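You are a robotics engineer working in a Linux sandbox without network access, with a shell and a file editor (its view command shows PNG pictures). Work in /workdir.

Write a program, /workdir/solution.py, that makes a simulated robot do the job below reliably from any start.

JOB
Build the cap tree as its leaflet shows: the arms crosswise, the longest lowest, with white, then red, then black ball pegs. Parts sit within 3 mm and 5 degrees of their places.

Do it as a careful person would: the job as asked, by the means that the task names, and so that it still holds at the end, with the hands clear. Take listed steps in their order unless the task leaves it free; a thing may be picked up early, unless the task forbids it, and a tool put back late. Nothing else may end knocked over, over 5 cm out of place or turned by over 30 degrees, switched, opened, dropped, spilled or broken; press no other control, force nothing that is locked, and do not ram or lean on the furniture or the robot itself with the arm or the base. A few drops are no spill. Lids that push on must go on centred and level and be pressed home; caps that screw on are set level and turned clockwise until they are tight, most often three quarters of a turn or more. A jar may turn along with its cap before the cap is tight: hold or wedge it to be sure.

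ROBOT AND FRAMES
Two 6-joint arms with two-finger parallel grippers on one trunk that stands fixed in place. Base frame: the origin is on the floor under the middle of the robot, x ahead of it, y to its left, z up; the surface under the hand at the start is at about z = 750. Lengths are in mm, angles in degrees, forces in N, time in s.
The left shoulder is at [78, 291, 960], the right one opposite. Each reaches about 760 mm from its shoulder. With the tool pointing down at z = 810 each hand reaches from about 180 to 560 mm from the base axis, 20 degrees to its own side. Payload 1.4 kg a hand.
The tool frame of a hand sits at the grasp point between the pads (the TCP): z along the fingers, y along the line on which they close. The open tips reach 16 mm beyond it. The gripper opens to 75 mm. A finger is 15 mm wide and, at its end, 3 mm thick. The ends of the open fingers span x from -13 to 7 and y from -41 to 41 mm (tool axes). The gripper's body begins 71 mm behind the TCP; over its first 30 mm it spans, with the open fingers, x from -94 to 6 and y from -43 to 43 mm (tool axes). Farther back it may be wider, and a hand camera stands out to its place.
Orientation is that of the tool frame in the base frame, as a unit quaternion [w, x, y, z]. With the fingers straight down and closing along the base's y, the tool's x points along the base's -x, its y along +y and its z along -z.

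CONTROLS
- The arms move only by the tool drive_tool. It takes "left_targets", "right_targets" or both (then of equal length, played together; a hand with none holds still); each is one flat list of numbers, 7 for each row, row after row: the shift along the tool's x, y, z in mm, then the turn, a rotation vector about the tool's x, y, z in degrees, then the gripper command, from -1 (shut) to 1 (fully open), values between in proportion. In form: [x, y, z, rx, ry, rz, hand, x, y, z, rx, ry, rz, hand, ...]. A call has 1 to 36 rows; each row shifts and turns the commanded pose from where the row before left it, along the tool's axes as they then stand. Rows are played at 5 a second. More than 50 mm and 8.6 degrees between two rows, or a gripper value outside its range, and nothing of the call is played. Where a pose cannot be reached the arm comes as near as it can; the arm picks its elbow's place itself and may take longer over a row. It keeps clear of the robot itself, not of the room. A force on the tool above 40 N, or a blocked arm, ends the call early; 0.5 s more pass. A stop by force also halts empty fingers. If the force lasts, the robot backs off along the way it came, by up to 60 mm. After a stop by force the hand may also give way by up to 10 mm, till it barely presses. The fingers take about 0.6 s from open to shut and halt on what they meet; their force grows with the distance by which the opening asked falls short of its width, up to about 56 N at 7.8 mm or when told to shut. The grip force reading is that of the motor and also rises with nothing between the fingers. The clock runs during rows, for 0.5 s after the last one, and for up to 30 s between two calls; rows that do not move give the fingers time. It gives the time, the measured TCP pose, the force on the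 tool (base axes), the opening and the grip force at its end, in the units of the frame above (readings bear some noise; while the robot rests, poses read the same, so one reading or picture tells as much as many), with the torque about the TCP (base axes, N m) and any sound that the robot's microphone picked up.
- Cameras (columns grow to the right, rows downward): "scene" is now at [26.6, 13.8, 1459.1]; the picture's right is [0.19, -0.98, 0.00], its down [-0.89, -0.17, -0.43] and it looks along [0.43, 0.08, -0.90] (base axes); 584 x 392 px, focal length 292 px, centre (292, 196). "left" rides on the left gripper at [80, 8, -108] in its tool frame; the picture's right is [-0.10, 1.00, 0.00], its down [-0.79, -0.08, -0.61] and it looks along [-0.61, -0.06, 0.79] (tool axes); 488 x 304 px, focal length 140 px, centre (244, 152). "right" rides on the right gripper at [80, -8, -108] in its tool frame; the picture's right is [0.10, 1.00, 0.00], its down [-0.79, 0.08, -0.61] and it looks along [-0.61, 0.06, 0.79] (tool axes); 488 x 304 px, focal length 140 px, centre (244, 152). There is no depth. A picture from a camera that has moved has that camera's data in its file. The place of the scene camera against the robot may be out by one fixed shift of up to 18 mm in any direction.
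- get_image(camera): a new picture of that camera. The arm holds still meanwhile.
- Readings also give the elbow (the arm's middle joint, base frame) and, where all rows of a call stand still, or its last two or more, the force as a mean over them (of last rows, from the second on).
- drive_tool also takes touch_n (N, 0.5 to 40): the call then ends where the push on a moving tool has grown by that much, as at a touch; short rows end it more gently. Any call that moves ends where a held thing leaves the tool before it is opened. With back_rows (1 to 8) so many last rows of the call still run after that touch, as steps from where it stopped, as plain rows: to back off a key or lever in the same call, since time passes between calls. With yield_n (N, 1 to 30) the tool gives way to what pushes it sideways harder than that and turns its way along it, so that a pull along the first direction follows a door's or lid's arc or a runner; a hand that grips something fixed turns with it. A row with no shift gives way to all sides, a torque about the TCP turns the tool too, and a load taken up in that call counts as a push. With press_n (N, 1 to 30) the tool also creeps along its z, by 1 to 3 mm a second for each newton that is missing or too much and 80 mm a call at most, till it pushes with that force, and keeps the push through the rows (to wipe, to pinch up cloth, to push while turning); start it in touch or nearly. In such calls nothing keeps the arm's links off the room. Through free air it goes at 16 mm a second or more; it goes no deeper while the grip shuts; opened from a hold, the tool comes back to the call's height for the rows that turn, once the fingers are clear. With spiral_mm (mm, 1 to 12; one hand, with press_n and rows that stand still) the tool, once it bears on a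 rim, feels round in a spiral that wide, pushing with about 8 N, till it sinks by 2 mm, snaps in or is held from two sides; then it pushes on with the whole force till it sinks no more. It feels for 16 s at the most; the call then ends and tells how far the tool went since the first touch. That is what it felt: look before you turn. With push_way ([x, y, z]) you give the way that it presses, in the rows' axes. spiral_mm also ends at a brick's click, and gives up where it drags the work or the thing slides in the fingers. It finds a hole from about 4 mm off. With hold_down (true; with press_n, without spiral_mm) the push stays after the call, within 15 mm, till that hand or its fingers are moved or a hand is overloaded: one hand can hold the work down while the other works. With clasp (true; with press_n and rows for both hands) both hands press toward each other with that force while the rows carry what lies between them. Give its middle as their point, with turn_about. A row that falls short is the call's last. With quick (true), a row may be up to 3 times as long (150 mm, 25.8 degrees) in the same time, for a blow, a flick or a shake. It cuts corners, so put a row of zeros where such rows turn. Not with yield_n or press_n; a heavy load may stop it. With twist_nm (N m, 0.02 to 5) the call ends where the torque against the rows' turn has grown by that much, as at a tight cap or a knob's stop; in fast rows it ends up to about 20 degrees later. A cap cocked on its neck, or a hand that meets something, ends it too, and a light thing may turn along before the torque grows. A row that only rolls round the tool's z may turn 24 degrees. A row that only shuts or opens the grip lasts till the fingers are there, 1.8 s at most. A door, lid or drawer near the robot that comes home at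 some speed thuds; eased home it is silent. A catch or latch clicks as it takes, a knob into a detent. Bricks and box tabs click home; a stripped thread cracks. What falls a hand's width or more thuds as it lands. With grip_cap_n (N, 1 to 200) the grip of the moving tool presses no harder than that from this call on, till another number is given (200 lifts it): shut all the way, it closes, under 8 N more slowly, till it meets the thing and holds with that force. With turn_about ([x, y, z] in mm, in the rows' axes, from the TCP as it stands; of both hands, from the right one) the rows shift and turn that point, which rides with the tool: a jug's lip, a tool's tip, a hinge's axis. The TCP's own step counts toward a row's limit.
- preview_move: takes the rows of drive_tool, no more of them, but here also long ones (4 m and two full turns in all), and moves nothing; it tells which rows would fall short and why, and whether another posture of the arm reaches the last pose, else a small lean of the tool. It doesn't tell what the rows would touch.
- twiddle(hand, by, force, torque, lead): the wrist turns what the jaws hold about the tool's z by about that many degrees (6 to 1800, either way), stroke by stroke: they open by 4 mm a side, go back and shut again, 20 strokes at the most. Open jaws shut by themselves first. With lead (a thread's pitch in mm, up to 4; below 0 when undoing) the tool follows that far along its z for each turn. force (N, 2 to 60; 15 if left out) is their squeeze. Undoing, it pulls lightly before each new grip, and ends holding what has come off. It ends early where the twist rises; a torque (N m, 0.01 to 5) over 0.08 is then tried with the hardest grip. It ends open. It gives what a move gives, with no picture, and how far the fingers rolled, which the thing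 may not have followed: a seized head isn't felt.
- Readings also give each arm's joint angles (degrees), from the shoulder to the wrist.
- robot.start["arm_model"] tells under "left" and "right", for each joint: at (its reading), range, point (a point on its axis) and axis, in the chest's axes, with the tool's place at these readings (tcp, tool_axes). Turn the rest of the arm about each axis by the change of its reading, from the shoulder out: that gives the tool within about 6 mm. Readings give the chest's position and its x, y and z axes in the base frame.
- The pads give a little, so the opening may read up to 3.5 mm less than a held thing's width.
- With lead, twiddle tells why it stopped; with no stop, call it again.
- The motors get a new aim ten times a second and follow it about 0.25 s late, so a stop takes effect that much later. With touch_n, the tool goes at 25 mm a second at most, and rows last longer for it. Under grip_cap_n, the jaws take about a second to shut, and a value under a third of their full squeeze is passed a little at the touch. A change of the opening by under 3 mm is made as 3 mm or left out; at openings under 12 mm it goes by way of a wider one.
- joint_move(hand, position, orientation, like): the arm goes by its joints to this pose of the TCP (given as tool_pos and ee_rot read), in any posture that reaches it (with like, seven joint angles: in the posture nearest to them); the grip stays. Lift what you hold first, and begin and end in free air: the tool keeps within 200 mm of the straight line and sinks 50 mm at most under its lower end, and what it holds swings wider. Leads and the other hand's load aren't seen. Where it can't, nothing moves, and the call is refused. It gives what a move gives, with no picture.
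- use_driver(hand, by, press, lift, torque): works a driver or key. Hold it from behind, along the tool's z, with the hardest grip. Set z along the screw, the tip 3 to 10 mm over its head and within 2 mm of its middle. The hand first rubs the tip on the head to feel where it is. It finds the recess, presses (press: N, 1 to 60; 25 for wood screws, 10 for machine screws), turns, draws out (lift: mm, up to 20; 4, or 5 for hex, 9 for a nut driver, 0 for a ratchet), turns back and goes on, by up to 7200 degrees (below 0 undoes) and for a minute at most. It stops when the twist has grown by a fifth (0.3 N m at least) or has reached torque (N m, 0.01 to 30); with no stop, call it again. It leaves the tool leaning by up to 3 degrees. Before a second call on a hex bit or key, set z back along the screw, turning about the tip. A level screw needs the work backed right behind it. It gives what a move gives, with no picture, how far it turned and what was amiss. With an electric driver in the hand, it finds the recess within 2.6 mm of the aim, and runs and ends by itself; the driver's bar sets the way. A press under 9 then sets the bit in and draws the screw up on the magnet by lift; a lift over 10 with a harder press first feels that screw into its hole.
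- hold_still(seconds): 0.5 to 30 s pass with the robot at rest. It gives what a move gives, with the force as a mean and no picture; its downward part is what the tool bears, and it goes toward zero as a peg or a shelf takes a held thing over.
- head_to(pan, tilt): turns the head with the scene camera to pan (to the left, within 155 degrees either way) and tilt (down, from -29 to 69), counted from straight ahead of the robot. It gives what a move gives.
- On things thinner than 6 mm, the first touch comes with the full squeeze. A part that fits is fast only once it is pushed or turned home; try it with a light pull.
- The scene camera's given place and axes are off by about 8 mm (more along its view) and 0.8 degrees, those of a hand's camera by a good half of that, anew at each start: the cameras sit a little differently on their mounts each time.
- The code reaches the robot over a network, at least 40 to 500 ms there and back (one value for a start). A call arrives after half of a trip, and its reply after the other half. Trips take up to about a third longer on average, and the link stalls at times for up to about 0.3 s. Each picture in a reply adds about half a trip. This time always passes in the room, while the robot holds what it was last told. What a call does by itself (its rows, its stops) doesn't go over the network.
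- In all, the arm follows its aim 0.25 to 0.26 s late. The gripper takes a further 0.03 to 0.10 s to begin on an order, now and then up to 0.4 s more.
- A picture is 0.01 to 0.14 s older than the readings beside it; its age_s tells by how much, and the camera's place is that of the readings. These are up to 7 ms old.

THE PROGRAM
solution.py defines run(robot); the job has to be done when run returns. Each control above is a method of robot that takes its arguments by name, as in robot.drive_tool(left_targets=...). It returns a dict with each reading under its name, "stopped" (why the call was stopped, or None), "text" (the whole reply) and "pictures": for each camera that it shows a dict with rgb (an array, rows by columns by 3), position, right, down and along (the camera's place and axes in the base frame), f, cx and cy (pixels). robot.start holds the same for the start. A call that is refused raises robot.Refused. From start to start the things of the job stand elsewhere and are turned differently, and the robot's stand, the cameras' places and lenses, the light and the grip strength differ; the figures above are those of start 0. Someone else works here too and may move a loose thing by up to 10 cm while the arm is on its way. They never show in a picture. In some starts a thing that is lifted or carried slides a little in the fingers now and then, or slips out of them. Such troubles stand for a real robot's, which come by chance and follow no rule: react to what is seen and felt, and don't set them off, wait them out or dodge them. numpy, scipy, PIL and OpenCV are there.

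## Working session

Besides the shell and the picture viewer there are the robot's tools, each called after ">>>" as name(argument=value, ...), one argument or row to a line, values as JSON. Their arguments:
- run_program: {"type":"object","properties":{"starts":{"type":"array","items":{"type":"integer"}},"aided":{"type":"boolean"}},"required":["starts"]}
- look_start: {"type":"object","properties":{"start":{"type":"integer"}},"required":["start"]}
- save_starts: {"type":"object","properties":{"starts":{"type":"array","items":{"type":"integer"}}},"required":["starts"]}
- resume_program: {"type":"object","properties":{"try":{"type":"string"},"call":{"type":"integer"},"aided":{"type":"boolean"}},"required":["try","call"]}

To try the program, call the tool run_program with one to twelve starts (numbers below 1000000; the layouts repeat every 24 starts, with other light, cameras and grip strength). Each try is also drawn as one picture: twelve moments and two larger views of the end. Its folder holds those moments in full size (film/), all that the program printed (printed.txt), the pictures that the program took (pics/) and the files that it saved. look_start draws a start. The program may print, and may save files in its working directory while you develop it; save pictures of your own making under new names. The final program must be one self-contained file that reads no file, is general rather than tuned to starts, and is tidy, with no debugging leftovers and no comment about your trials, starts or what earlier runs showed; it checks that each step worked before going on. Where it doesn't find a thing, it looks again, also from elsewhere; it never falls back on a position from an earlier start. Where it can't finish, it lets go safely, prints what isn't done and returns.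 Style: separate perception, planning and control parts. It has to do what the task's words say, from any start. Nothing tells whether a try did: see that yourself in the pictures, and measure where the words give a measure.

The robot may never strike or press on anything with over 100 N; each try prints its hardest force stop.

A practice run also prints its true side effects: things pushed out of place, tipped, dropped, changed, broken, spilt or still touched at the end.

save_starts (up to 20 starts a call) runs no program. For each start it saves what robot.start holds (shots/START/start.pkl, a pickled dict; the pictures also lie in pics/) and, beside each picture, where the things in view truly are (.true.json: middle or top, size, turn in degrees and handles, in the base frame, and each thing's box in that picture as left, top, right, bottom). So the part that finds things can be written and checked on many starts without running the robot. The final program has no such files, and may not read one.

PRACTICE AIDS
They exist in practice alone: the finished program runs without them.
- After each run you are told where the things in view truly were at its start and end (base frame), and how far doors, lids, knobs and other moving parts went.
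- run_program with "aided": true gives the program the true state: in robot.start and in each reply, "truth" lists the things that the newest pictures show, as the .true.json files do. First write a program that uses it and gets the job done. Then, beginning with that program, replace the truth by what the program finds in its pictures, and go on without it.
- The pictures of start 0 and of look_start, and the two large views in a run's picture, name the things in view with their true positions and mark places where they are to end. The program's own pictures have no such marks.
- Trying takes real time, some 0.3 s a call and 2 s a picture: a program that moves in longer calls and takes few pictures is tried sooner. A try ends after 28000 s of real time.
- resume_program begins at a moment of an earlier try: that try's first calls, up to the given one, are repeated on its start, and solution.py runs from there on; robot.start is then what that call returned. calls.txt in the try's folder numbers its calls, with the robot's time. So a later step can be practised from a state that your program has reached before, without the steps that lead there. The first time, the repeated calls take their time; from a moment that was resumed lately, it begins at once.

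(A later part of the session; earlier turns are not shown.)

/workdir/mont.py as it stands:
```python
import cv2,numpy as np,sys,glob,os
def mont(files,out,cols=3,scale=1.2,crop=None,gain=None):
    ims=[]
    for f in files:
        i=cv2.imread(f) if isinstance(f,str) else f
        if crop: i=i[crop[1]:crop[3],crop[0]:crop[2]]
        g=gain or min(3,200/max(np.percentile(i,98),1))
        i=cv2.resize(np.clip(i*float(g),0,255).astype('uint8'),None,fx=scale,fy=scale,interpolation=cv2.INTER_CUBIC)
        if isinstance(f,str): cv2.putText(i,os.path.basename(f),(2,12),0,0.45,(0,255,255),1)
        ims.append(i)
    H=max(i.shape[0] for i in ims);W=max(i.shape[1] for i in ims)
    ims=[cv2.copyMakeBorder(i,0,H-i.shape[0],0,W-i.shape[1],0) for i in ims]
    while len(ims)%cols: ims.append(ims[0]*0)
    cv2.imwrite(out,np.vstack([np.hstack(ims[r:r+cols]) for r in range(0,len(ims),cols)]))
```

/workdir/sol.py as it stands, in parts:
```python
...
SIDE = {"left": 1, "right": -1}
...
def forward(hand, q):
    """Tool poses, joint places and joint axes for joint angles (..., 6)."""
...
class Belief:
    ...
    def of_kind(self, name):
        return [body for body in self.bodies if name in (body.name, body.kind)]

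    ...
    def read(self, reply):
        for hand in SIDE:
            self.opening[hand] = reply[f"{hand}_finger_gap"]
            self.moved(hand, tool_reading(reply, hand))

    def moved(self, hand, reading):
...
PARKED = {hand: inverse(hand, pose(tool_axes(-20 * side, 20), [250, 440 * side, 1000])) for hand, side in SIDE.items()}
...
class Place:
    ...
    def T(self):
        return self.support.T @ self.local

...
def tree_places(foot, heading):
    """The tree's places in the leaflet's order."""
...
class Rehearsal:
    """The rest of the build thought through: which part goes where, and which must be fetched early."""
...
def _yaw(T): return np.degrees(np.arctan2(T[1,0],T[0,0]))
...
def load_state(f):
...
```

View /workdir/m.png

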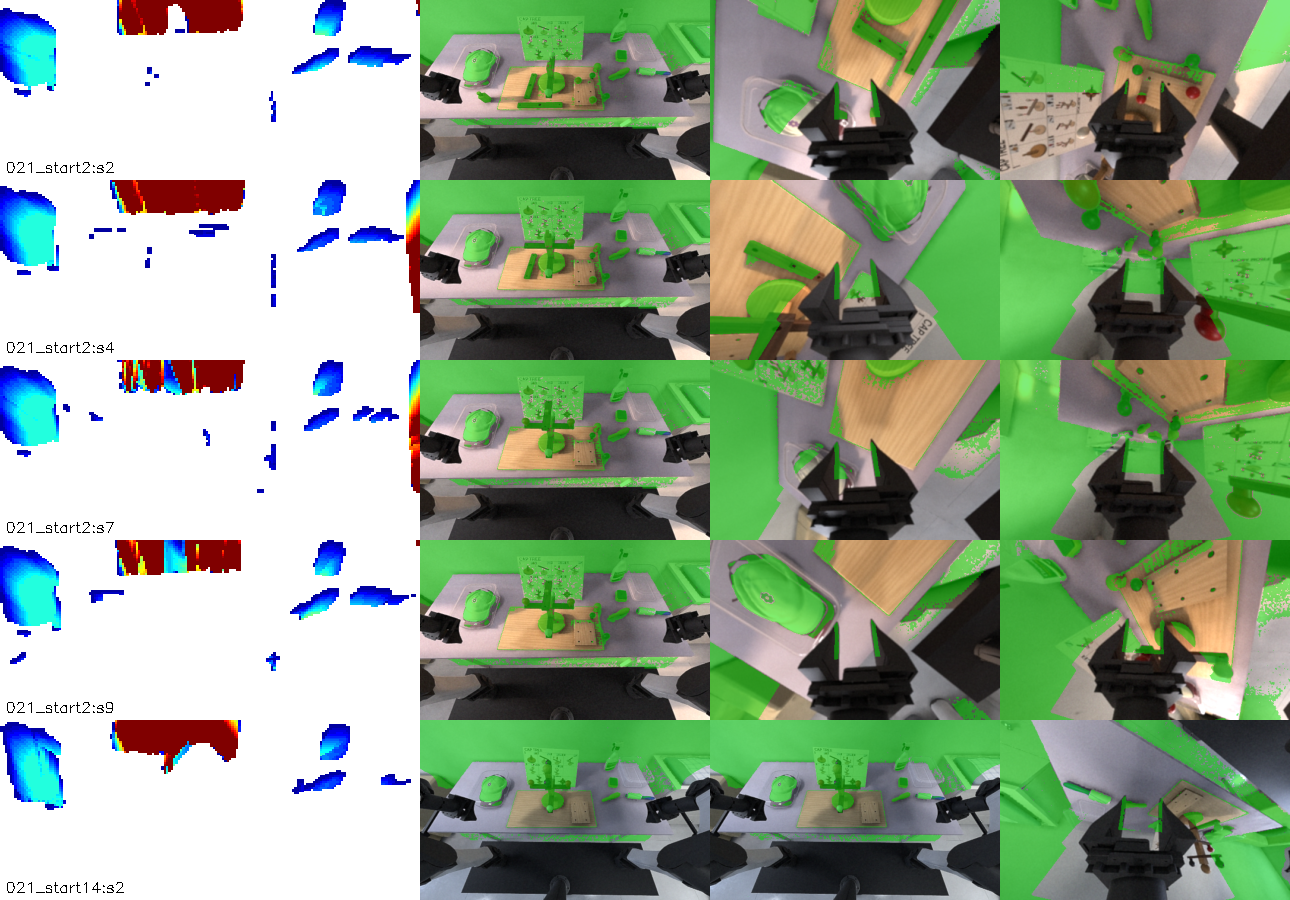

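```bash
cd /workdir && grep -n "^PLAN\|^MOVE\|TROUBLE" runs/021_start14/log.txt | cut -c1-170 | sed -n '1,2p;24,60p'; awk '/^MOVE black peg/{n++} n==2' runs/021_start14/log.txt | grep "ready\|probe\|rim\|held\|MISS" | cut -c1-150 | head -44
```

```text
52:PLAN la 0.4 bb 4.1 wp 0.0 wp 2.3 ma 3.0 bb 12.3E rp 0.5 rp 0.4 sa 1.8 tt 3.8 bp 13.0 bp 0.5
53:MOVE block [684.  117.8 787.1] left cost 11.3 stop [355.7 443.6 766.9] t90 griptilt 99 op 63 z [ 69.   5. -72.] [-20.   8. -98.]
752:PLAN rp 0.5 rp 0.5 sa 1.9 tt 5.3 bp 13.2 bp 0.5
753:MOVE red peg [ 424.6 -233.4  792. ] right cost 0.5 direct griptilt 40 op 55 z [  6.  64. -77.] [ 55.  34. -77.]
853:PLAN rp 0.5 sa 1.9 tt 5.3 bp 13.4 bp 0.5
854:MOVE red peg [ 313.1 -217.3  800. ] left cost 0.5 direct griptilt 40 op 55 z [ 17. -61. -77.] [ 55.  33. -77.]
907:PLAN sa 2.0 tt 5.3 bp 13.3 bp 0.5
908:MOVE short arm [464.  228.6 764.9] left cost 2.0 direct griptilt 50 op 51 z [ 77.   1. -64.] [ 76.   1. -64.]
971:PLAN tt 5.3 bp 13.0 bp 0.5
972:MOVE top [ 574.6 -271.5  772.3] right cost 5.3 stop [348.  113.  757.9] t0 griptilt 52 op 65 z [ 19.  45. -87.] [ 80.  -5. -60.]
991:TROUBLE no free way for the right arm
992:MOVE top [ 572.8 -270.8  794.3] right cost 4.8 stop [380.9 233.7 774.7] t81 griptilt 54 op 65 z [ 19.  45. -87.] [ 39.  26. -88.]
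1017:PLAN tt 1.2 bp 13.3 bp 0.5
1018:MOVE top [348.2 214.7 780. ] left cost 1.2 direct griptilt 52 op 65 z [ 35.  37. -86.] [ 78. -13. -61.]
1080:PLAN bp 14.1 bp 0.5
1081:MOVE black peg [ 513.5 -234.5  791.7] right cost 14.4 stop [363.7 281.4 764.2] t72 griptilt 24 op 55 z [ 34. -25. -91.] [ 34.  69. -63.]
1123:PLAN bp 9.3 bp 0.5
1124:MOVE black peg [355.7 245.4 776.4] left cost 9.3 direct griptilt 70 op 55 z [   3.    3. -100.] [ 27. -90. -33.]
1448:TROUBLE the black peg does not go into its seat
1450:MOVE black peg [ 600.4   94.1 1095.6] left cost 16.0 stop [324.7 315.2 764.2] t72 griptilt 70 op 55 z [ 30. -87. -38.] [ 19.  -5. -98.]
1474:PLAN bp 12.4 bp 0.5
1475:MOVE black peg [324.8 355.9 774.5] left cost 12.4 direct griptilt 70 op 55 z [  -2.   -0. -100.] [ 25. -91. -33.]
1502:TROUBLE the left hand does not reach that far
1503:TROUBLE the left hand does not reach that far
1504:MOVE black peg [ 604.1   87.2 1087.5] left cost 0.0 stop [323.  282.  764.2] t73 griptilt 70 op 55 z [ 25. -90. -36.] [   1.    5. -100.]
1526:PLAN bp 16.7 bp 0.5
1527:MOVE black peg [332.7 246.2 775.7] right cost 17.3 stop [ 388.3 -295.4  756.2] t73 griptilt 35 op 55 z [ 20.  74. -64.] [ 10.  68. -72.]
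1569:PLAN bp 12.2 bp 0.5
1570:MOVE black peg [ 397.6 -332.6  769.9] right cost 12.2 direct griptilt 81 op 55 z [  4. -16. -99.] [ 28.  95. -15.]
1755:PLAN bp 0.5
1756:MOVE black peg [416.  -82.7 801.8] left cost 0.5 direct griptilt 40 op 55 z [ 63.  -3. -78.] [ 62. -18. -77.]
   held black peg [352.  244.  801.9] tilt 69 err [-1.3  1.6 -1.1  0.  -3.7]
   ready black peg off [ 0.1 -0.5 15.2  0.1 -0.1 -0. ] bt 0.9 true 0 relerr [ 0.9 -2.4 -1.  -0.8 -3.8]
   probe black peg off [ 2.1 -0.5  7.4 -0.3 -0.6 -0. ] bt 0.9 true 4 relerr [ 2.7 -1.2  0.2 -0.8  0. ]
MISS black peg 0 0 0
   rim black peg off [ 0.8 -0.8 13.4 -0.2 -4.4 -0. ] bt 2.9 true 4 relerr [ 0.6 -1.5  1.8 -0.9 -1.2]
   ready black peg off [-0.7 -0.1 13.6  0.1  0.1  0. ] bt 0.8 true 0 relerr [ 0.4  0.  -0.2  0.3 -4.9]
   probe black peg off [ 1.8  0.2  8.5  0.  -0.3 -0. ] bt 0.8 true 3 relerr [ 2.7 -1.2 -0.3 -0.7 -1. ]
MISS black peg 0 0 0
   rim black peg off [ 0.4 -0.7 13.1 -0.2 -3.2 -0. ] bt 2.6 true 3 relerr [ 0.6 -2.   1.  -0.2 -2.5]
   ready black peg off [-0.3  1.2 17.8  0.1 -0.2 -0. ] bt 0.6 true 0 relerr [ 1.6  2.3 -1.8  0.8 -3.9]
   probe black peg off [ 3.1  0.4  7.2 -0.1 -1.  -0. ] bt 0.6 true 4 relerr [ 4.6  0.2 -0.5 -0.2  0.4]
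MISS black peg 0 0 0
   rim black peg off [ 0.3 -2.3 13.4 -0.2 -5.  -0. ] bt 3.2 true 4 relerr [ 0.8 -2.4  1.3 -0.8 -1.3]
   ready black peg off [-0.6  1.3 14.9 -0.1  0.2  0. ] bt 0.7 true 0 relerr [ 1.6 -0.5 -1.8  0.7 -5. ]
   probe black peg off [ 0.7  1.9  8.4 -0.  -0.6 -0. ] bt 0.7 true 4 relerr [ 3.4  0.1 -0.3  0.7  0.1]
MISS black peg -1.80 0 0
   rim black peg off [-0.9 -0.8 13.2 -0.1 -3.9 -0. ] bt 2.9 true 4 relerr [ 1.1 -4.1  0.7 -0.6 -1.6]
   ready black peg off [ 0.1 -1.4 18.7  0.3 -0.1 -0. ] bt 0.7 true 0 relerr [ 2.1 -2.4 -1.9  0.7 -3.7]
   probe black peg off [ 3.4 -2.3  7.1 -0.2 -0.7 -0. ] bt 0.7 true 4 relerr [ 5.  -2.5 -0.5 -0.3  0.1]
MISS black peg 1.80 0 0
   rim black peg off [ 0.7 -3.9 13.2 -0.4 -4.6 -0. ] bt 3.1 true 4 relerr [ 1.3 -4.   1.2 -0.7 -1.5]
   ready black peg off [ 0.9  0.2 15.3 -0.1  0.2  0. ] bt 0.7 true 0 relerr [ 2.  -4.  -1.3 -0.4 -4. ]
   probe black peg off [ 3.   0.9  7.8 -0.1 -0.3 -0. ] bt 0.7 true 3 relerr [ 2.9 -3.4 -0.8 -0.4 -1. ]
MISS black peg 0 1.50 2
   rim black peg off [ 1.4  0.7 12.9 -0.1 -3.3 -0. ] bt 2.6 true 3 relerr [ 0.7 -3.5  0.8  0.3 -2.6]
   ready black peg off [-1.9 -0.4 14.6  0.1  0.4  0. ] bt 0.7 true 0 relerr [ 2.4 -3.7 -1.3  0.2 -4.7]
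   probe black peg off [-0.  -0.8  8.7 -0.3 -0.6 -0. ] bt 0.7 true 3 relerr [ 2.7 -4.  -0.2  0.2 -1.2]
MISS black peg 0 -1.50 -2
   rim black peg off [-1.4 -2.2 13.1 -0.4 -3.6 -0. ] bt 2.7 true 3 relerr [ 0.7 -5.3  0.9 -0.2 -2.6]
   ready black peg off [ 0.4  0.1 15.9 -0.2 -0.2 -0. ] bt 0.6 true 0 relerr [ 2.3 -4.1 -1.7  0.4 -4.1]
   probe black peg off [ 0.6 -0.2  8.  -0.2 -0.2 -0. ] bt 0.6 true 3 relerr [ 3.5 -4.3 -1.6  0.4 -1.2]
MISS black peg 0 0 0
   rim black peg off [-0.5 -0.6 13.  -0.4 -2.8 -0. ] bt 2.4 true 3 relerr [ 2.  -4.7  0.1  0.9 -2.8]
   ready black peg off [-0.2  3.1 14.8 -0.3  0.1  0. ] bt 0.5 true 0 relerr [ 2.9 -4.9 -1.   0.7 -4.2]
   probe black peg off [ 0.5  3.5  7.9 -0.2 -0.9 -0. ] bt 0.5 true 4 relerr [ 4.  -4.6  0.1  0.7  0.2]
MISS black peg -3.30 0 0
   rim black peg off [-1.6  3.6 13.1 -0.3 -4.7 -0. ] bt 3.1 true 4 relerr [ 1.1 -4.4  1.1  0.2 -1.4]
   ready black peg off [ 1.3 -3.3 14.2 -0.2  0.1  0. ] bt 0.7 true 0 relerr [ 2.5 -4.5 -0.5  0.3 -4.1]
   probe black peg off [ 1.7 -4.2  8.7 -0.2 -0.6 -0. ] bt 0.7 true 3 relerr [ 3.4 -5.3 -0.1  0.3 -1. ]
MISS black peg 3.30 0 0
   rim black peg off [ 0.8 -4.8 13.  -0.3 -3.3 -0. ] bt 2.5 true 3 relerr [ 2.  -6.   1.   0.4 -2.4]
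   ready black peg off [ 2.4 -0.8 16.   0.1 -0.1 -0. ] bt 2.9 true 0 relerr [  5.3 -17.2  -2.6  -0.3  -5.9]
   probe black peg off [ 3.7 -1.2  7.   0.  -0.5 -0. ] bt 2.9 true 3 relerr [  6.4 -16.5  -1.6  -0.3  -2.9]
MISS black peg 1.80 1.80 -2
```

```bash
cd /workdir && export OMP_NUM_THREADS=1 && cat > t30.py <<'EOF'
from sol import *
import sys
for f in sys.argv[1:]:
    B,C,S,_=load_state(f'runs/{f}/states1.pkl')
    for h in SIDE: B.moved(h,forward(h,PARKED[h])[0])
    foot=B.of_kind('foot')[0];print(f,foot.T[:3,3],'%.0f'%_yaw(foot.T) if 0 else '')
    for heading in (0,90):
        pl=tree_places(foot,heading);R=Rehearsal(B,S,pl)
        print('  ',heading,'%.1f'%R.cost,' '.join('%s %.1f'%(p.name[0]+p.name.split()[-1][0],R.costs[p]) for p in R.places),'long along',pl[0].T[:2,0])
EOF
python3 t30.py 021_start14 020_start14 021_start2; grep "^PLAN" runs/020_start14/log.txt | head -1; python3 sm.py 020 | grep -A3 start14 | cut -c1-250; for d in runs/0{16,17,20,21}_*; do echo -n "$(basename $d): "; grep -m1 "^PLAN" $d/log.txt | awk '{for(i=3;i<=NF;i+=2) if ($i+0>5) printf "%s %s ",$(i-1),$i; print ""}'; done | grep ": ." | tr '\n' ';'
```

```text
021_start14 [521.1  86.3 758.5] 
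   0 70.3 la 1.1 bb 5.1 wp 0.0 wp 0.0 ma 1.3 bb 12.3 rp 0.4 rp 3.5 sa 40.0 tt 3.8 bp 2.0 bp 0.7 long along [-0.  1.]
   90 42.2 la 0.4 bb 4.1 wp 0.0 wp 2.3 ma 3.0 bb 12.3 rp 0.5 rp 0.4 sa 1.8 tt 3.8 bp 13.0 bp 0.5 long along [-1. -0.]
020_start14 [517.1  88.4 758.5] 
   0 69.9 la 1.0 bb 5.0 wp 0.0 wp 0.0 ma 1.3 bb 11.8 rp 0.5 rp 3.4 sa 40.0 tt 4.0 bp 2.1 bp 0.7 long along [-0.  1.]
   90 41.3 la 0.4 bb 4.0 wp 0.0 wp 2.2 ma 2.9 bb 11.8 rp 0.5 rp 0.4 sa 1.8 tt 4.0 bp 12.8 bp 0.5 long along [-1. -0.]
021_start2 [487.3  95.9 758. ] 
   0 32.1 la 4.0 bb 1.7 wp 0.0 wp 1.6 ma 7.6 bb 5.1 rp 1.0 rp 0.0 sa 1.7 tt 1.6 bp 6.1 bp 1.7 long along [-1. -0.]
   90 67.1 la 4.0 bb 1.7 wp 0.0 wp 0.5 ma 6.6 bb 5.1 rp 2.2 rp 2.4 sa 40.0 tt 1.6 bp 1.3 bp 1.7 long along [ 0. -1.]
PLAN la 0.4 bb 4.0 wp 0.0 wp 2.2 ma 2.9 bb 11.8E rp 0.5 rp 0.4 sa 1.8 tt 4.0 bp 12.8 bp 0.5
020_start14 bb:l10.8S 
   [the left hand does not reach that far @13] bb:l13.2S la:l0.4 x C C bb:r3.6S bb:l0.1 wp:r0.0 x C C x x x x x x C C x x x x wp:l2.3 x C C ma:l2.6 bb:l1.7 x C C rp:r0.5 x C C x x x x x x C C rp:l0.5 x sa:l1.9 tt:r4.1 x C C bp:r13.7S bp:l9.8 bp:l0.5 
   TRUE yaw 0.6/0.5 1.0/0.9 3.1/2.8 tilt 0 unmatched 0 foot 0.1 | n=12 worst 4.8mm 2.8deg
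020_start16 la:l0.2 x C C bb:r0.0 wp:l0.5 x C C x x x x x x C C wp:r0.0 x C C x x x x x x C C x x x x ma:l0.5 x C C bb:l0.1 rp:r1.1 x C C x x x x x x C C rp:r0.0 sa:l4.2 tt:r0.6 bp:r0.2 x C C x x x x bp:r3.8 
016_start0: bp 5.3 ;016_start1: bb 6.7 bb 5.4E sa 5.9E bp 7.6 ;016_start2: bb 8.3 ;016_start3: sa 5.9E ;016_start4: rp 5.6 sa 5.4 ;016_start5: ma 40.0 bb 8.4 sa 5.9E ;016_start6: bb 7.1E bp 7.8 ;016_start7: bb 5.7 sa 6.6 ;017_start10: ma 6.8 sa 5.4 bp 6.3 ;017_start11: sa 6.6E ;017_start12: bb 7.4E sa 7.0E ;017_start14: 017_start15: bb 8.9E ;017_start17: ma 10.2 bb 10.0E ;017_start19: ma 6.8 sa 8.2E ;017_start29: ma 40.0 bb 8.5 sa 5.9E ;017_start8: sa 6.2 ;020_start14: bb 11.8E bp 12.8 ;020_start2: bb 5.1E bp 8.4 ;020_start20: ma 6.5 sa 6.4 ;020_start21: sa 5.6E ;020_start22: bb 7.5 rp 5.3 sa 7.0E ;020_start23: sa 5.2 ;020_start29: ma 40.0 bb 8.4 sa 6.0E ;020_start6: bb 7.6E bp 8.8 ;021_start10: sa 5.3 bp 6.1 ;021_start14: bb 12.3E bp 13.0 ;021_start15: bb 23.9E ;021_start17: ma 9.4 bb 9.0E ;021_start18: sa 5.2 ;021_start2: ma 7.5 bb 5.1E bp 6.2 ;021_start22: bb 7.4 rp 6.4 sa 7.0E ;021_start23: sa 6.0E ;021_start29: ma 40.0 bb 8.3 sa 5.9E ;
```

```bash
cd /workdir && awk '/^MOVE long arm/{n++} n>=1' runs/021_start18/log.txt | grep -v "^play" | cut -c1-175 | sed -n '1,14p;44,82p'
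```

```text
MOVE long arm [363.9 336.5 765.3] left cost 0.2 direct griptilt 20 op 51 z [ 34.   0. -94.] [  3. -34. -94.]
look 15 left t256 reg 0.70 bb:82/98 la:78/93 ff:63/92 ma:94/92 sa:84/90 bb:96/82 tt:79/91 bp:86/64
   recapture long arm here 33.2 0.78 best 39.4 0.77 c0.87 [17.6 -0.  -0.2  3.7 -1.2  0. ] False
   confirm q0.79 c0.93 long arm [367.1 334.  765. ] tilt 0 err [-0.1  1.3 -0.   0.   0.1]
look 16 left t259 reg 0.72 bb:87/55 la:83/89 ff:59/73 ma:95/91 sa:85/80 bp:73/72
   recapture long arm here 37.9 0.83 best 43.5 0.79 c0.91 [17.1  0.1  0.7  3.4 -1.3  0.2] False
   confirm q0.83 c0.90 long arm [368.2 332.6 764.7] tilt 0 err [ 0.   1.1 -0.3  0.1  0.3]
look 17 left t269 reg 0.72 bb:88/53 ff:57/78 ma:95/93 sa:80/89 bb:94/85 tt:77/89 bp:73/67
   recapture long arm here 40.0 0.87 best 39.6 0.87 c0.80 [ 1.6 -0.3 -0.1  2.8  0.1 -0. ] False
   held long arm [368.6 331.8 788.6] tilt 2 err [ 1.   0.9 -0.4 -0.   2.7]
look 18 left t282 reg 0.73 bb:82/56 ff:52/92 tt:67/92 rp:70/92 bp:89/67 bp:89/62
   recapture long arm here 37.1 0.88 best 38.6 0.89 c0.89 [ 0.1  1.1  1.3  0.5 -0.3  0.1] False
   in hand q0.88 c0.89 [ 0.1  0.9  1.2  0.5 -0.2  0.1] False
   watch long arm off [ 4.   1.5 77.3 -0.4  0.5  0.1] bt 0.2 true 0 relerr [ 2.   0.6 -0.7  2.1 -2.7]
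look 24 left t319 reg 0.76 bb:83/49 ff:72/93 tt:74/84 rp:79/91 bp:78/64
   recapture long arm here 36.5 0.87 best 38.3 0.88 c0.86 [-0.  -0.   0.4  0.5 -0.2  0.1] False
   in hand q0.87 c0.85 [-0.   0.1  0.5  0.3 -0.2  0.1] False
   watch long arm off [ 0.   0.5 35.  -0.1  0.2 -0.3] bt 0.5 true 0 relerr [-0.7 -1.4 -0.   2.7 -2.8]
   ready long arm off [ 0.3  0.1 35.1 -0.1  0.   0.3] bt 0.5 true 0 relerr [ 0.6 -1.8  0.1  3.3 -2.9]
   probe long arm off [-0.9 -0.1 31.2 -0.4  0.   0.3] bt 0.5 true 0 relerr [-0.6 -2.  -0.8  3.3 -2.8]
look 25 left t326 reg 0.76 bb:81/48 ff:70/95 tt:67/85 rp:83/92 bp:81/68
   recapture long arm here 37.7 0.87 best 38.0 0.87 c0.86 [-0.2  0.9  0.4  0.4 -0.2  0.1] False
   in hand q0.87 c0.85 [-0.2  1.3  0.4  0.3 -0.1  0.1] False
   watch long arm off [-0.  -0.4 32.2 -0.4  0.2  0. ] bt 0.4 true 0 relerr [ 0.3 -2.3  0.2  3.  -2.6]
MISS long arm 0 0 0
   rim long arm off [-0.  -0.6 32.  -0.4  0.2  0. ] bt 0.4 true 0 relerr [ 0.3 -2.5  0.   3.  -2.6]
look 26 left t331 reg 0.72 bb:80/51 ff:69/92 tt:66/87 rp:80/91 bp:79/67
   recapture long arm here 36.0 0.86 best 36.4 0.86 c0.81 [ 0.1  0.2  0.7  0.2 -0.3  0.2] False
   in hand q0.86 c0.81 [ 0.   0.3  0.7  0.2 -0.3  0.2] False
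   watch long arm off [-0.2  1.2 35.7 -0.   0.3 -0.5] bt 0.4 true 0 relerr [ 1.  -2.7  0.7  2.5 -2.7]
   ready long arm off [ 0.2  2.  35.6  0.1  0.   0. ] bt 0.4 true 0 relerr [ 1.3 -3.9  0.6  3.  -3. ]
   probe long arm off [-1.3  1.9 31.4 -0.3 -0.1  0.2] bt 0.4 true 0 relerr [-0.1 -4.1 -0.6  2.2 -2.9]
look 27 left t339 reg 0.76 bb:81/48 ff:73/95 tt:66/86 rp:88/93 bp:83/65
   recapture long arm here 38.4 0.88 best 39.3 0.89 c0.88 [-0.   0.8  0.8  0.4 -0.3  0.1] False
   in hand q0.88 c0.88 [-0.1  1.   0.8  0.3 -0.2  0.1] False
   watch long arm off [-0.7  3.2 32.1 -0.5 -0.2  0.3] bt 0.3 true 0 relerr [ 0.3 -2.7  0.1  2.3 -2.7]
MISS long arm -1.80 0 0
   rim long arm off [-0.7  3.1 32.  -0.5 -0.2  0.3] bt 0.3 true 0 relerr [ 0.3 -2.8  0.   2.3 -2.7]
look 28 left t343 reg 0.74 bb:81/54 ff:69/93 tt:67/84 rp:81/91 bp:81/67
   recapture long arm here 35.5 0.86 best 37.6 0.87 c0.87 [-0.   0.3  0.8  0.4 -0.2  0.1] False
   in hand q0.86 c0.87 [-0.   0.5  0.8  0.3 -0.2  0.1] False
   watch long arm off [-0.1 -0.4 35.4  0.1 -0.  -0.2] bt 0.3 true 0 relerr [ 0.1 -2.3  0.4  2.8 -3. ]
   ready long arm off [-0.5 -2.2 35.3  0.1 -0.1  0. ] bt 0.3 true 0 relerr [ 0.8 -3.2  0.3  3.  -3.1]
   probe long arm off [ 1.3 -1.9 28.7 -0.5 -0.2  0.5] bt 0.3 true 0 relerr [ 1.5 -1.7 -0.3  3.5 -2.7]
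look 29 left t351 reg 0.75 bb:84/50 ff:69/92 tt:73/90 rp:76/92 bp:89/65
   recapture long arm here 35.1 0.85 best 35.6 0.86 c0.87 [ 0.2  0.4  1.   0.3 -0.3  0.2] False
   in hand q0.85 c0.87 [ 0.2  0.4  1.1  0.2 -0.3  0.2] False
   watch long arm off [-0.1 -2.1 28.6 -0.6 -0.2  0.2] bt 0.3 true 0 relerr [ 0.2 -1.9 -0.4  3.2 -2.6]
MISS long arm 1.80 0 0
   rim long arm off [ 0.2  1.9 31.8 -0.6 -0.2  0.2] bt 0.3 true 0 relerr [ 0.2  2.   2.8  3.2 -2.6]
look 30 left t358 reg 0.74 bb:82/52 ff:64/95 tt:72/88 rp:89/93 bp:76/65
   recapture long arm here 35.0 0.86 best 37.6 0.87 c0.84 [-0.3  0.  -1.9  0.1 -0.2  0.2] False
   in hand q0.86 c0.84 [-0.3 -0.  -1.8  0.  -0.2  0.2] False
```

```bash
cd /workdir && export OMP_NUM_THREADS=1 && awk '/^look 30 /{n++} n>=1' runs/021_start18/log.txt | grep -v "recapture long\|in hand" | cut -c1-165 | sed -n '2,34p'; python3 -c "
from mont import mont
d='runs/021_start18/'
mont([d+'o017_left.jpg',d+'o025_left.jpg',d+'o032_left.jpg',d+'o034_right.jpg'],'m.png',2,0.75)
"
```

```text
   watch long arm off [ 3.1  1.1 35.9 -0.1 -0.1  2.4] bt 0.3 true 0 relerr [ 0.3  2.4  2.9  2.4 -3. ]
play left 1 {} lag [-0.7 -1.6 -0.   0.  -0.1 -0.1] F [ 1.2  0.1 -0.3] gap 33.50 False
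play left 1 {} lag [ 0.4 -1.6 -0.1 -0.2 -0.3 -0.1] F [ 1.7 -0.4  0.1] gap 33.50 False
play left 1 {} lag [ 1.3 -1.4 -0.3 -0.3 -0.4 -0. ] F [ 0.2  1.5 -1.2] gap 33.50 False
play left 1 {} lag [ 1.4 -1.8  0.4 -0.4 -0.4 -0.1] F [ 0.5 -0.3 -0.1] gap 33.50 False
   ready long arm off [ 1.5  0.2 34.4  0.1  0.   2. ] bt 0.3 true 0 relerr [ 0.6  2.4  3.4  3.  -3. ]
play left 4 {} lag [ 1.2 -3.4  0.2 -0.6 -0.2 -0.2] F [-0.9 -1.  -0.3] gap 33.50 False
   probe long arm off [ 1.6  1.6 26.2  0.2 -0.1  2.1] bt 0.3 true 0 relerr [ 1.7  1.7  3.2  3.1 -3.1]
look 31 left t367 reg 0.74 bb:80/49 ff:68/93 tt:68/88 rp:84/94 bp:83/67
   watch long arm off [ 0.6  1.5 25.7  0.3  0.   2. ] bt 0.3 true 0 relerr [ 0.7  1.6  2.7  3.  -2.9]
play left 3 {} lag [ 2.4 -4.  -2.  -0.6 -0.3 -1.1] F [-0.4  1.3  8.4] gap 33.50 False
   lower 18.73 21.01
play left 3 {} lag [ 3.2 -4.3 -6.4 -0.8 -0.8 -2.1] F [-2.5  2.  20. ] gap 33.50 False
   lower 14.01 18.39
play left 1 {} lag [ 3.1 -3.9 -2.1 -0.7 -0.7 -2.1] F [-4.4  2.8  5.3] gap 33.50 False
   down long arm off [-0.1 -0.2 19.5  0.   0.4  2. ] bt 0.3 true 0 relerr [ 0.1 -0.1  2.5  2.  -2.6]
play left 3 {} lag [ 1.4 -3.5  0.1 -1.  -0.5 -0.7] F [-1.8  1.1 -0.4] gap 51.50 False
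play left 6 {} lag [-0.8 -1.   0.4 -0.2 -0.1 -0.3] F [ 0.  -0.8 -1.4] gap 51.50 False
look 32 left t382 reg 0.67 bb:81/60 la:61/64 ff:69/95 bb:74/43 tt:64/86 wp:51/43 rp:82/92 bp:75/66
   after long arm off [ 0.7  0.2 20.9 -2.5  2.5  2.5] bt 0.2 true 0 relerr [ 1.1  0.7 20.9  2.6  3.5]
TROUBLE the long arm does not sit right
PLAN la 0.3 bb 0.0 wp 0.0 wp 0.2 ma 0.3 bb 0.1 rp 0.8 rp 1.0 sa 6.2 tt 0.5 bp 0.1 bp 2.0
MOVE long arm [301.7  99.8 877. ] right cost 0.3 direct griptilt 25 op 51 z [-10.  38. -92.] [ -4.  42. -91.]
play right 3 {} lag [ 0.9 -0.3  1.1 -0.   0.1  0. ] F [ 1.4 -1.   0.8] gap 51.80 False
play left 14 {} lag [ 0.7  0.1  0.1 -0.  -0.2 -0.1] F [ 0.9 -0.3  1.3] gap 51.50 False
play right 22 {} lag [ 1.3  1.5  2.7  0.2  0.1 -0.1] F [-2.1 -2.4 -1.1] gap 51.80 False
look 33 right t409 reg 0.66 bb:91/27 la:52/61 ff:51/93 ma:88/54 sa:91/68 bb:82/88
   confirm q0.53 c0.62 long arm [303.5  99.5 874.4] tilt 3 err [ 1.2  2.  19.4 -0.5  4. ]
play right 3 {} lag [ 0.4  0.1 -0.4 -0.1 -0.2 -0.3] F [0.  0.6 0.8] gap 51.80 False
play right 1 {} lag [ 0.9  0.6  1.9  0.1 -0.2  0. ] F [ 2.4  1.2 -0.7] gap 51.80 False
play right 1 {} lag [ 1.1 -0.4  1.5 -0.2  0.  -0.1] F [ 0.2  0.1 -2. ] gap 51.80 False
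look 34 right t413 reg 0.70 bb:91/27 la:58/51 ff:53/90 ma:88/52 sa:91/59 bb:80/91
   confirm q0.58 c0.51 long arm [304.1  99.9 874.5] tilt 3 err [ 1.3  2.2 19.5 -0.6  3.7]
```

View /workdir/m.png

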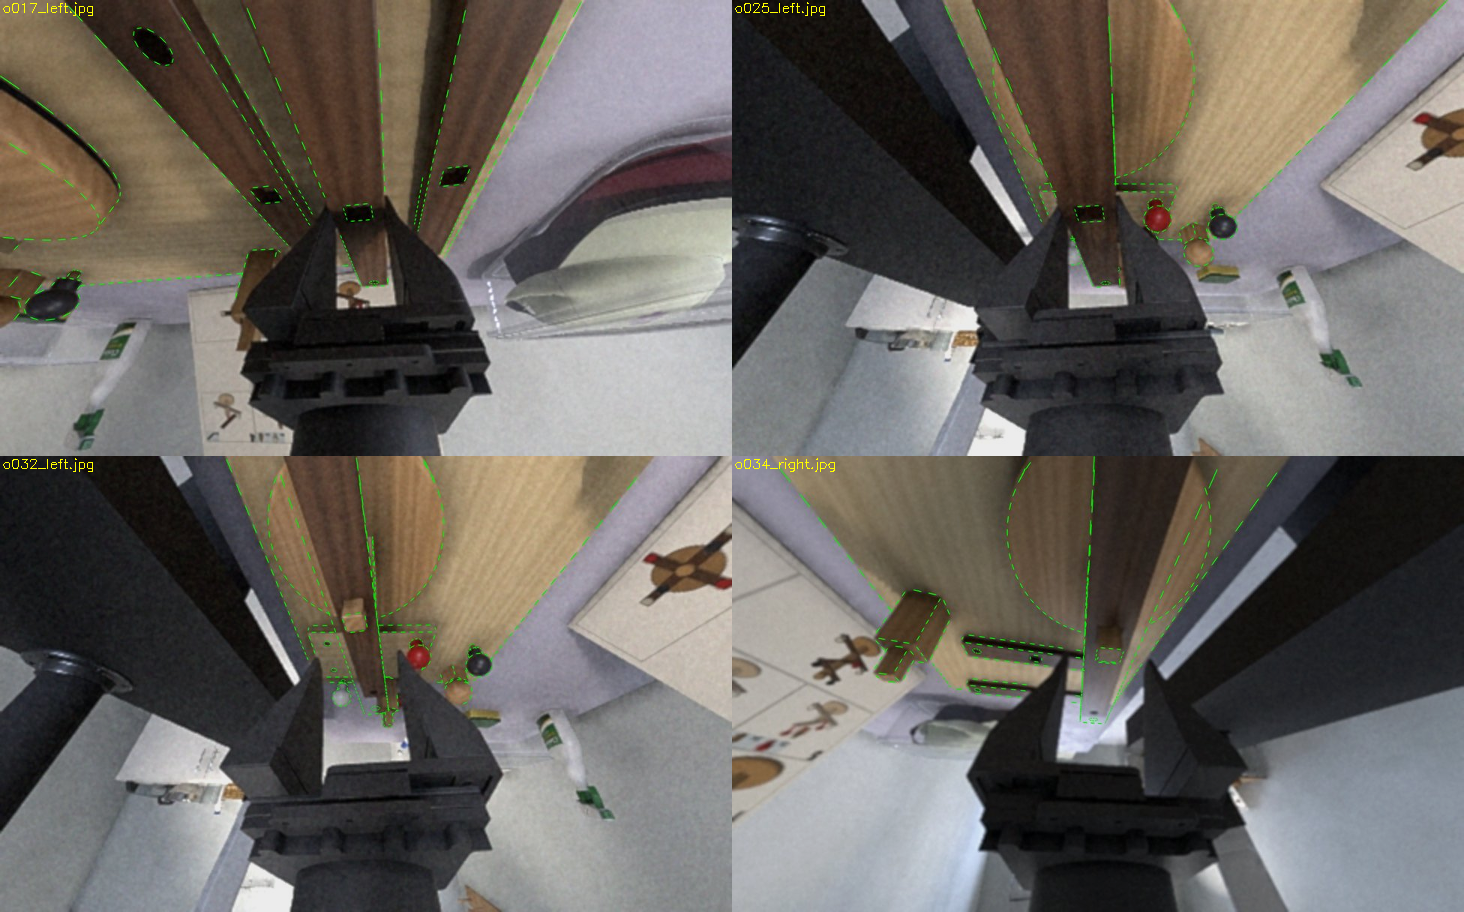

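```bash
cd /workdir && cat > t31.py <<'EOF'
import glob,re,sys,numpy as np
np.set_printoptions(precision=1,suppress=True,linewidth=200)
def nums(s): return np.array([float(x) for x in re.findall(r'-?\d+\.\d*',s)])
for d in sorted(sum((glob.glob('runs/%s_*'%r) for r in sys.argv[1:]),[])):
    L=[l for l in open(d+'/log.txt').read().splitlines()];w=None;F=None;k=0
    for l in L:
        s=l.strip()
        if s.startswith('MOVE'): k=0;gt=re.search(r'griptilt (\S+)',s)[1]
        if s.startswith('play'): F=nums(s.split(' F ')[1].split('gap')[0])
        if s.startswith('ready'): r=s;F0=F
        if s.startswith('probe'): F1=F
        if s.startswith('watch'): w=s
        if s.startswith('rim') and 'None' not in s+w+r:
            k+=1
            if k>7: continue
            o=nums(w.split('off')[1].split('bt')[0]);a=nums(w.split('relerr')[1]);b=nums(s.split('relerr')[1]);ro=nums(r.split('off')[1].split('bt')[0]);re_=nums(r.split('relerr')[1])
            nm=s.split(' off')[0][4:];dep={'arm':32,'block':18,'top':18,'peg':14}[nm.split()[-1]]
            print(d[5:].replace('start',''),nm[0]+nm.split()[-1][0],gt,k,'h%.1f true %.1f dF%.0f'%(o[2]-dep,o[2]-dep-a[2],F1[2]-F0[2]),'aim',(ro-np.r_[re_[:3],0,0,0])[:2],'err',a[:3],'>',b[:3],'tilt %.0f'%a[4])
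EOF
grep -n "PIN_LENGTH\|TENON_LENGTH" src/a_geometry.py | head -3; python3 t31.py 021 | sed 's/\[ */[/g; s/  */ /g; s/^021_//'
```

```text
250:TIMBER, ARM_THICK, TENON, TENON_LENGTH, SOCKET = 33.8, 14.0, 15.8, 32.0, 17.0
251:PIN_LENGTH, HOLE_RADIUS, HOLE_INSET = 13.0, 5.5, 16.0
267:    peg=Shape([ball(18.95, 42), cylinder(10.5, PIN_LENGTH, 27), cylinder(4.2, 0, PIN_LENGTH)], centre=(0, 0, 42)),
10 bb 29 1 h-0.5 true 0.0 dF8 aim [1.4 2.3] err [-0.3 -0.9 -0.5] > [-0.3 -0.3 -0. ] tilt -0
10 bb 29 1 h1.2 true -0.0 dF11 aim [4.5 0. ] err [-2.3 -0.2 1.2] > [-1. -0.2 0.1] tilt -0
10 bp 42 1 h-1.5 true -2.2 dF-1 aim [-2.8 0.6] err [2.7 0.2 0.7] > [2. -0.2 1.1] tilt -1
10 bp 29 1 h1.8 true -0.1 dF3 aim [-0.1 2.2] err [-2. -1.6 1.9] > [0. 0.8 -0.6] tilt -2
14 la 25 1 h-1.4 true 0.0 dF8 aim [-2.1 -0.9] err [2.6 0.1 -1.4] > [0.8 0.2 -0.1] tilt -1
14 wp 50 1 h0.1 true -3.6 dF2 aim [2.3 -1.7] err [-2.7 1.7 3.7] > [-0.7 0.5 2.9] tilt 0
14 wp 50 2 h-2.6 true -4.7 dF-0 aim [0.4 -0.1] err [-1. -0.3 2.1] > [-4.3 1.7 3.4] tilt -1
14 wp 51 1 h0.3 true -2.0 dF1 aim [-0.3 -0.6] err [-1.4 3. 2.3] > [0.4 0.9 1.4] tilt 2
14 bb 59 1 h-2.0 true -2.0 dF5 aim [2. -0.9] err [-3.5 0.9 0. ] > [-8.5 1. 1.3] tilt 3
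14 bb 59 2 h1.3 true 1.0 dF5 aim [8.3 -1.1] err [-6. 0.1 0.3] > [-2.4 0. -0.7] tilt 3
14 rp 40 1 h-1.6 true -1.5 dF0 aim [1.3 2. ] err [-1.9 -0.6 -0.1] > [-2.6 -1. 0.4] tilt -3
14 rp 40 2 h-1.2 true -0.7 dF0 aim [0.5 1.1] err [-2.9 -1.3 -0.5] > [-3.2 -1.5 -0.3] tilt -2
14 bp 70 1 h-0.5 true -2.3 dF0 aim [-0.8 1.9] err [0.5 -1.3 1.8] > [0.6 -1.5 1.8] tilt -1
14 bp 70 2 h-0.8 true -1.9 dF1 aim [-1.1 -0.1] err [0.5 -1.6 1.1] > [0.6 -2. 1. ] tilt -3
14 bp 70 3 h-0.5 true -1.8 dF3 aim [-1.9 -1.1] err [0.6 -1.7 1.3] > [0.8 -2.4 1.3] tilt -1
14 bp 70 4 h-0.7 true -1.4 dF5 aim [-2.2 1.8] err [0.9 -3.3 0.7] > [1.1 -4.1 0.7] tilt -2
14 bp 70 5 h-0.7 true -1.9 dF3 aim [-2. 1.] err [1.2 -3.3 1.2] > [1.3 -4. 1.2] tilt -2
14 bp 70 6 h-1.1 true -1.8 dF-0 aim [-1.1 4.2] err [0.8 -3.8 0.7] > [0.7 -3.5 0.8] tilt -3
14 bp 70 7 h-0.8 true -1.7 dF2 aim [-4.3 3.3] err [0.6 -4.6 0.9] > [0.7 -5.3 0.9] tilt -3
14 bp 81 1 h-0.1 true -1.8 dF0 aim [-2.2 -1.6] err [0.3 1. 1.7] > [-0.1 -1.2 1.2] tilt 1
14 bp 81 2 h-0.2 true -1.5 dF0 aim [-4.9 -3. ] err [1.2 0.7 1.3] > [0.8 -1.7 0.8] tilt 2
14 bp 81 3 h-1.0 true -1.5 dF0 aim [-1. 4.] err [-1.2 -4.7 0.5] > [-1.2 -4.8 0.5] tilt 1
14 bp 81 4 h-3.1 true -4.0 dF1 aim [0.1 1.9] err [-1. -4.7 0.9] > [0.4 2. 2.2] tilt 0
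14 bp 81 5 h0.3 true -1.7 dF2 aim [-1.8 -1.1] err [0.2 2.7 2. ] > [-0.6 -1.6 1.1] tilt 3
14 bp 81 6 h-0.4 true -1.5 dF0 aim [-4.9 -6.8] err [0. -2.3 1.1] > [-0.3 -4.1 0.7] tilt 3
15 wp 29 1 h1.1 true 0.6 dF2 aim [0.8 4.3] err [-0.4 -3.5 0.5] > [-0. -1. -1.4] tilt -1
15 bb 59 1 h-2.2 true -3.0 dF5 aim [1.4 -0.7] err [-0.8 1. 0.8] > [-6.3 0.9 2.2] tilt 0
15 bb 59 2 h1.8 true 0.0 dF7 aim [6.5 0.4] err [-6.1 0.9 1.8] > [-0.8 1. 0.5] tilt 1
15 bb 59 3 h-2.6 true -2.0 dF5 aim [0.6 -1.9] err [-0.2 0.1 -0.6] > [-8.1 0.1 1.2] tilt 0
15 bb 59 4 h2.4 true 1.0 dF7 aim [6. -0.8] err [-8.7 1. 1.4] > [-1.5 1.1 -0.3] tilt 0
15 bb 59 5 h-2.3 true -2.0 dF5 aim [2.8 -1.6] err [-0.9 1.6 -0.3] > [-7.9 1.6 1.3] tilt 2
15 bb 59 6 h1.8 true 0.1 dF7 aim [8.5 2.4] err [-7.6 0.5 1.7] > [-2.3 0.6 0.5] tilt 1
15 bb 59 7 h0.4 true 1.0 dF7 aim [1.6 -3.7] err [-2.8 1.4 -0.6] > [-1.7 1.4 -0.9] tilt 1
15 rp 29 1 h0.9 true -3.9 dF2 aim [7.5 6. ] err [-0.2 1.4 4.8] > [0.8 -0.6 3.3] tilt 2
15 bp 42 1 h-0.3 true -1.2 dF1 aim [-1. -1.1] err [0.5 1.1 0.9] > [1.6 0.6 0.4] tilt 0
16 wp 29 1 h-0.9 true 0.3 dF2 aim [1.1 -0.3] err [-1.4 0.5 -1.2] > [-1.3 0.5 -1.3] tilt -2
16 wp 29 2 h-0.6 true -0.6 dF1 aim [1.1 0.7] err [-0.8 0.6 -0. ] > [-0.4 0.5 -0.4] tilt -3
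16 wp 29 3 h-1.8 true 0.1 dF0 aim [1.3 -0.2] err [-0.6 0.4 -1.9] > [-1.5 0.6 -1.2] tilt -3
16 wp 29 4 h-0.6 true -0.8 dF-0 aim [0.1 -0.2] err [-2. 0.3 0.2] > [-1.5 0.2 -0.2] tilt -3
16 wp 29 5 h0.0 true -0.6 dF1 aim [4.2 -0.3] err [-1.7 2.4 0.6] > [-0.6 2.2 -0.3] tilt -2
16 wp 40 1 h0.7 true -1.1 dF2 aim [2.9 3. ] err [-2.2 -2.8 1.8] > [0. -1.3 0.4] tilt 1
16 rp 40 1 h-0.9 true -1.3 dF2 aim [2.2 0.3] err [-2.6 0.8 0.4] > [-2.5 0.9 0.4] tilt 1
16 rp 40 2 h-1.5 true -1.6 dF1 aim [2.4 1. ] err [-0.5 -0.3 0.1] > [-1. -0.9 0.5] tilt -1
16 rp 40 3 h-1.4 true -2.1 dF4 aim [1.4 2.1] err [0.1 -0.7 0.7] > [-0.2 -1.1 1. ] tilt -1
17 wp 29 1 h-2.6 true -2.2 dF-0 aim [0.7 -0.5] err [-1.5 2.5 -0.4] > [-3.4 3.2 0.9] tilt 0
17 wp 29 2 h2.8 true 0.8 dF2 aim [3.3 -3.4] err [-3. 2.7 2. ] > [1.5 1.3 -1.2] tilt -1
17 wp 29 3 h-3.9 true -2.1 dF2 aim [-1.5 -0.2] err [0.5 -0.6 -1.8] > [-3.1 0.6 0.6] tilt -0
17 wp 29 4 h2.0 true 0.8 dF3 aim [1.5 -1.1] err [-2.4 1.4 1.2] > [1.2 0.2 -1.3] tilt -0
17 rp 29 1 h1.3 true -0.4 dF2 aim [3.6 0.6] err [-2.9 -0.3 1.7] > [-0.3 0.6 -0.2] tilt -0
17 rp 29 2 h-0.1 true -0.8 dF3 aim [3.3 2.6] err [-2. 1.3 0.7] > [-1.1 1.6 -0.1] tilt -1
17 bp 29 1 h0.1 true 0.5 dF2 aim [1.8 -0.4] err [-0.7 -0.3 -0.4] > [0. 0.8 -1.4] tilt -3
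18 la 20 1 h-1.2 true 0.0 dF12 aim [2.8 5.9] err [-1.5 -3.6 -1.2] > [-1.5 -2.3 -0.1] tilt -3
18 la 20 2 h0.1 true 0.0 dF18 aim [0.7 2.9] err [-0.9 -2.1 0.1] > [-0.9 -2.2 0. ] tilt -3
18 la 20 3 h0.2 true 0.0 dF14 aim [-0.3 1.9] err [0.3 -2.3 0.2] > [0.3 -2.5 0. ] tilt -3
18 la 20 4 h0.1 true 0.0 dF19 aim [-1.1 5.9] err [0.3 -2.7 0.1] > [0.3 -2.8 0. ] tilt -3
18 la 20 5 h-3.4 true -3.0 dF6 aim [-1.3 1. ] err [0.2 -1.9 -0.4] > [0.2 2. 2.8] tilt -3
18 rp 42 1 h-3.9 true -4.7 dF2 aim [-1.3 0.3] err [1.4 -0.8 0.8] > [-0.4 -5.2 3.3] tilt -3
18 rp 42 2 h0.7 true -3.0 dF0 aim [-0.6 6.5] err [2.2 -2.7 3.7] > [3.1 -0.2 2.2] tilt -1
18 rp 42 3 h1.1 true 0.2 dF3 aim [-0.6 5.7] err [-0.1 -1.9 0.9] > [1.1 1.1 -0.9] tilt -1
18 rp 42 4 h-1.0 true -1.8 dF3 aim [-1.2 -2.5] err [1.6 0.1 0.8] > [1.6 0.2 0.8] tilt -1
18 rp 42 5 h-1.1 true -1.4 dF4 aim [0. 3.6] err [2.3 1.6 0.3] > [2.2 1.4 0.4] tilt -0
18 bp 50 1 h-1.1 true -0.4 dF3 aim [1.2 -2. ] err [-0.8 1.4 -0.7] > [-0.8 1.5 -0.7] tilt -1
2 bb 59 1 h-1.5 true -2.0 dF5 aim [1.8 0.7] err [-1.2 -0.4 0.5] > [-4.9 -0.5 1.5] tilt -2
2 bb 59 2 h2.0 true 1.0 dF7 aim [6.1 0.8] err [-4.6 -0.2 1. ] > [1. -0.1 -0.5] tilt -2
2 wp 50 1 h-0.3 true -1.3 dF1 aim [1.3 -1.4] err [-0.9 1.1 1. ] > [0.3 0.2 0.4] tilt -1
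2 wp 50 2 h-0.9 true -2.9 dF2 aim [1.1 -0.6] err [-0.1 0.1 2. ] > [0.1 -0. 1.9] tilt -1
2 wp 50 3 h-2.9 true -5.3 dF2 aim [2.2 -0.5] err [-0.9 0.2 2.4] > [-4.4 2.6 3.9] tilt 0
2 wp 50 4 h0.6 true -2.7 dF1 aim [3.9 -1.6] err [-3.2 2. 3.3] > [-0.2 -0.1 2. ] tilt -0
2 wp 50 5 h-0.7 true -3.1 dF2 aim [2.8 -1.5] err [-0.9 0.9 2.4] > [-0.3 0.5 2.1] tilt 0
2 wp 50 6 h-1.0 true -1.8 dF0 aim [2.9 0.5] err [-0.3 -0.1 0.8] > [-0.2 -0.1 0.8] tilt -2
2 ma 20 1 h2.6 true 1.0 dF7 aim [2.9 0.1] err [-2.8 -1.8 1.6] > [-2.5 -1.7 -0.9] tilt -2
2 ma 20 2 h0.0 true 1.0 dF6 aim [2.9 -0.9] err [-2.9 -1.5 -1. ] > [-2.9 -1.5 -1. ] tilt -2
2 ma 20 3 h0.4 true 1.0 dF7 aim [3. -0.9] err [-2.7 -1.7 -0.6] > [-2.7 -1.7 -1. ] tilt -2
2 bp 56 1 h-0.4 true -2.6 dF3 aim [0.1 -0.8] err [-0.1 0.1 2.2] > [1. -0.8 1.8] tilt 1
22 wp 29 1 h1.0 true -1.4 dF4 aim [2.5 -4.1] err [-0.8 3.6 2.4] > [-0.6 1.4 0.7] tilt -2
22 wp 29 2 h-0.7 true -1.3 dF3 aim [1. -1.1] err [-1.1 1.3 0.6] > [-1.1 0.9 0.3] tilt -2
22 wp 29 3 h-1.2 true -1.5 dF2 aim [1.9 -1.7] err [0.5 0.6 0.3] > [0.5 0.9 0.5] tilt -0
22 wp 29 1 h1.9 true 1.2 dF3 aim [3.7 1. ] err [-1.8 -2.4 0.7] > [0.4 -0.2 -1.8] tilt -3
22 rp 29 1 h1.2 true -0.2 dF2 aim [1.9 1.5] err [-2.2 -0.7 1.4] > [-0.9 1.4 -0.5] tilt -2
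22 rp 42 1 h-3.3 true -3.0 dF3 aim [0.6 0.4] err [0.3 -1. -0.3] > [-2.2 -3.7 1.6] tilt 0
22 rp 42 2 h0.3 true -2.1 dF4 aim [3.4 2.6] err [-1.8 -3.3 2.4] > [-0.4 -1.8 1.2] tilt 0
22 bp 50 1 h1.0 true -0.4 dF5 aim [3. -4.] err [-1.2 2.8 1.4] > [1.2 -0.5 -0.1] tilt 1
23 wp 29 1 h-0.4 true -0.8 dF2 aim [2.1 1. ] err [-2.6 -0.2 0.4] > [-1.9 -0.1 -0.1] tilt -2
23 wp 29 2 h-0.2 true 0.0 dF3 aim [2.2 -0.1] err [-2.3 -0.4 -0.2] > [-1.4 -0.3 -0.9] tilt -2
23 sa 29 1 h-1.7 true 0.0 dF5 aim [0.8 2.4] err [1.1 -3.3 -1.7] > [-1.8 -2.3 -0.3] tilt -0
23 sa 29 2 h0.2 true 1.0 dF6 aim [2.8 1.4] err [-1.1 -1.2 -0.8] > [-0.8 -1.3 -1. ] tilt 1
23 sa 29 3 h-0.4 true 0.0 dF5 aim [3.7 1.4] err [-1.2 -2.7 -0.4] > [-1.9 -2.4 -0.1] tilt 1
23 sa 29 4 h0.1 true 0.1 dF8 aim [2.8 1.4] err [-1.8 -1.8 0. ] > [-1.8 -1.9 -0. ] tilt 0
23 sa 29 5 h0.2 true 1.0 dF5 aim [5.7 1.3] err [-0.8 -0.9 -0.8] > [-0.3 -1.1 -1. ] tilt 0
23 sa 29 6 h0.1 true 1.0 dF5 aim [4.7 3.4] err [-1.7 -1.7 -0.9] > [-1.5 -1.7 -1. ] tilt -1
29 wp 29 1 h0.4 true -1.1 dF0 aim [0.9 -3.7] err [0.2 0.8 1.5] > [1.3 -0.4 0.2] tilt -1
29 wp 29 2 h-2.0 true -2.2 dF2 aim [0.9 0.9] err [1.4 0.5 0.2] > [0.6 1.3 1.1] tilt -2
29 wp 29 3 h3.3 true -1.6 dF4 aim [-0.1 -3.1] err [-3.3 3.9 4.9] > [0.2 0.5 1.1] tilt 0
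29 wp 29 4 h-2.3 true -3.3 dF2 aim [1.1 -1.6] err [0.5 0.4 1. ] > [-0.5 1.3 2.2] tilt -3
29 wp 29 5 h0.8 true -1.9 dF2 aim [3.9 -2.2] err [-1.6 0.2 2.7] > [-0.2 -1. 1.1] tilt -2
29 wp 29 6 h-2.1 true -1.9 dF1 aim [3. 2.1] err [0. 1.4 -0.2] > [-0.9 2.2 0.7] tilt -2
29 wp 40 1 h-0.7 true -0.1 dF2 aim [1.7 0.5] err [0.1 -0.3 -0.6] > [0.4 0. -0.8] tilt -2
29 ma 25 1 h0.9 true -0.0 dF12 aim [0.8 -2. ] err [-0.1 0.8 0.9] > [-0.2 -0.3 0.1] tilt 0
```

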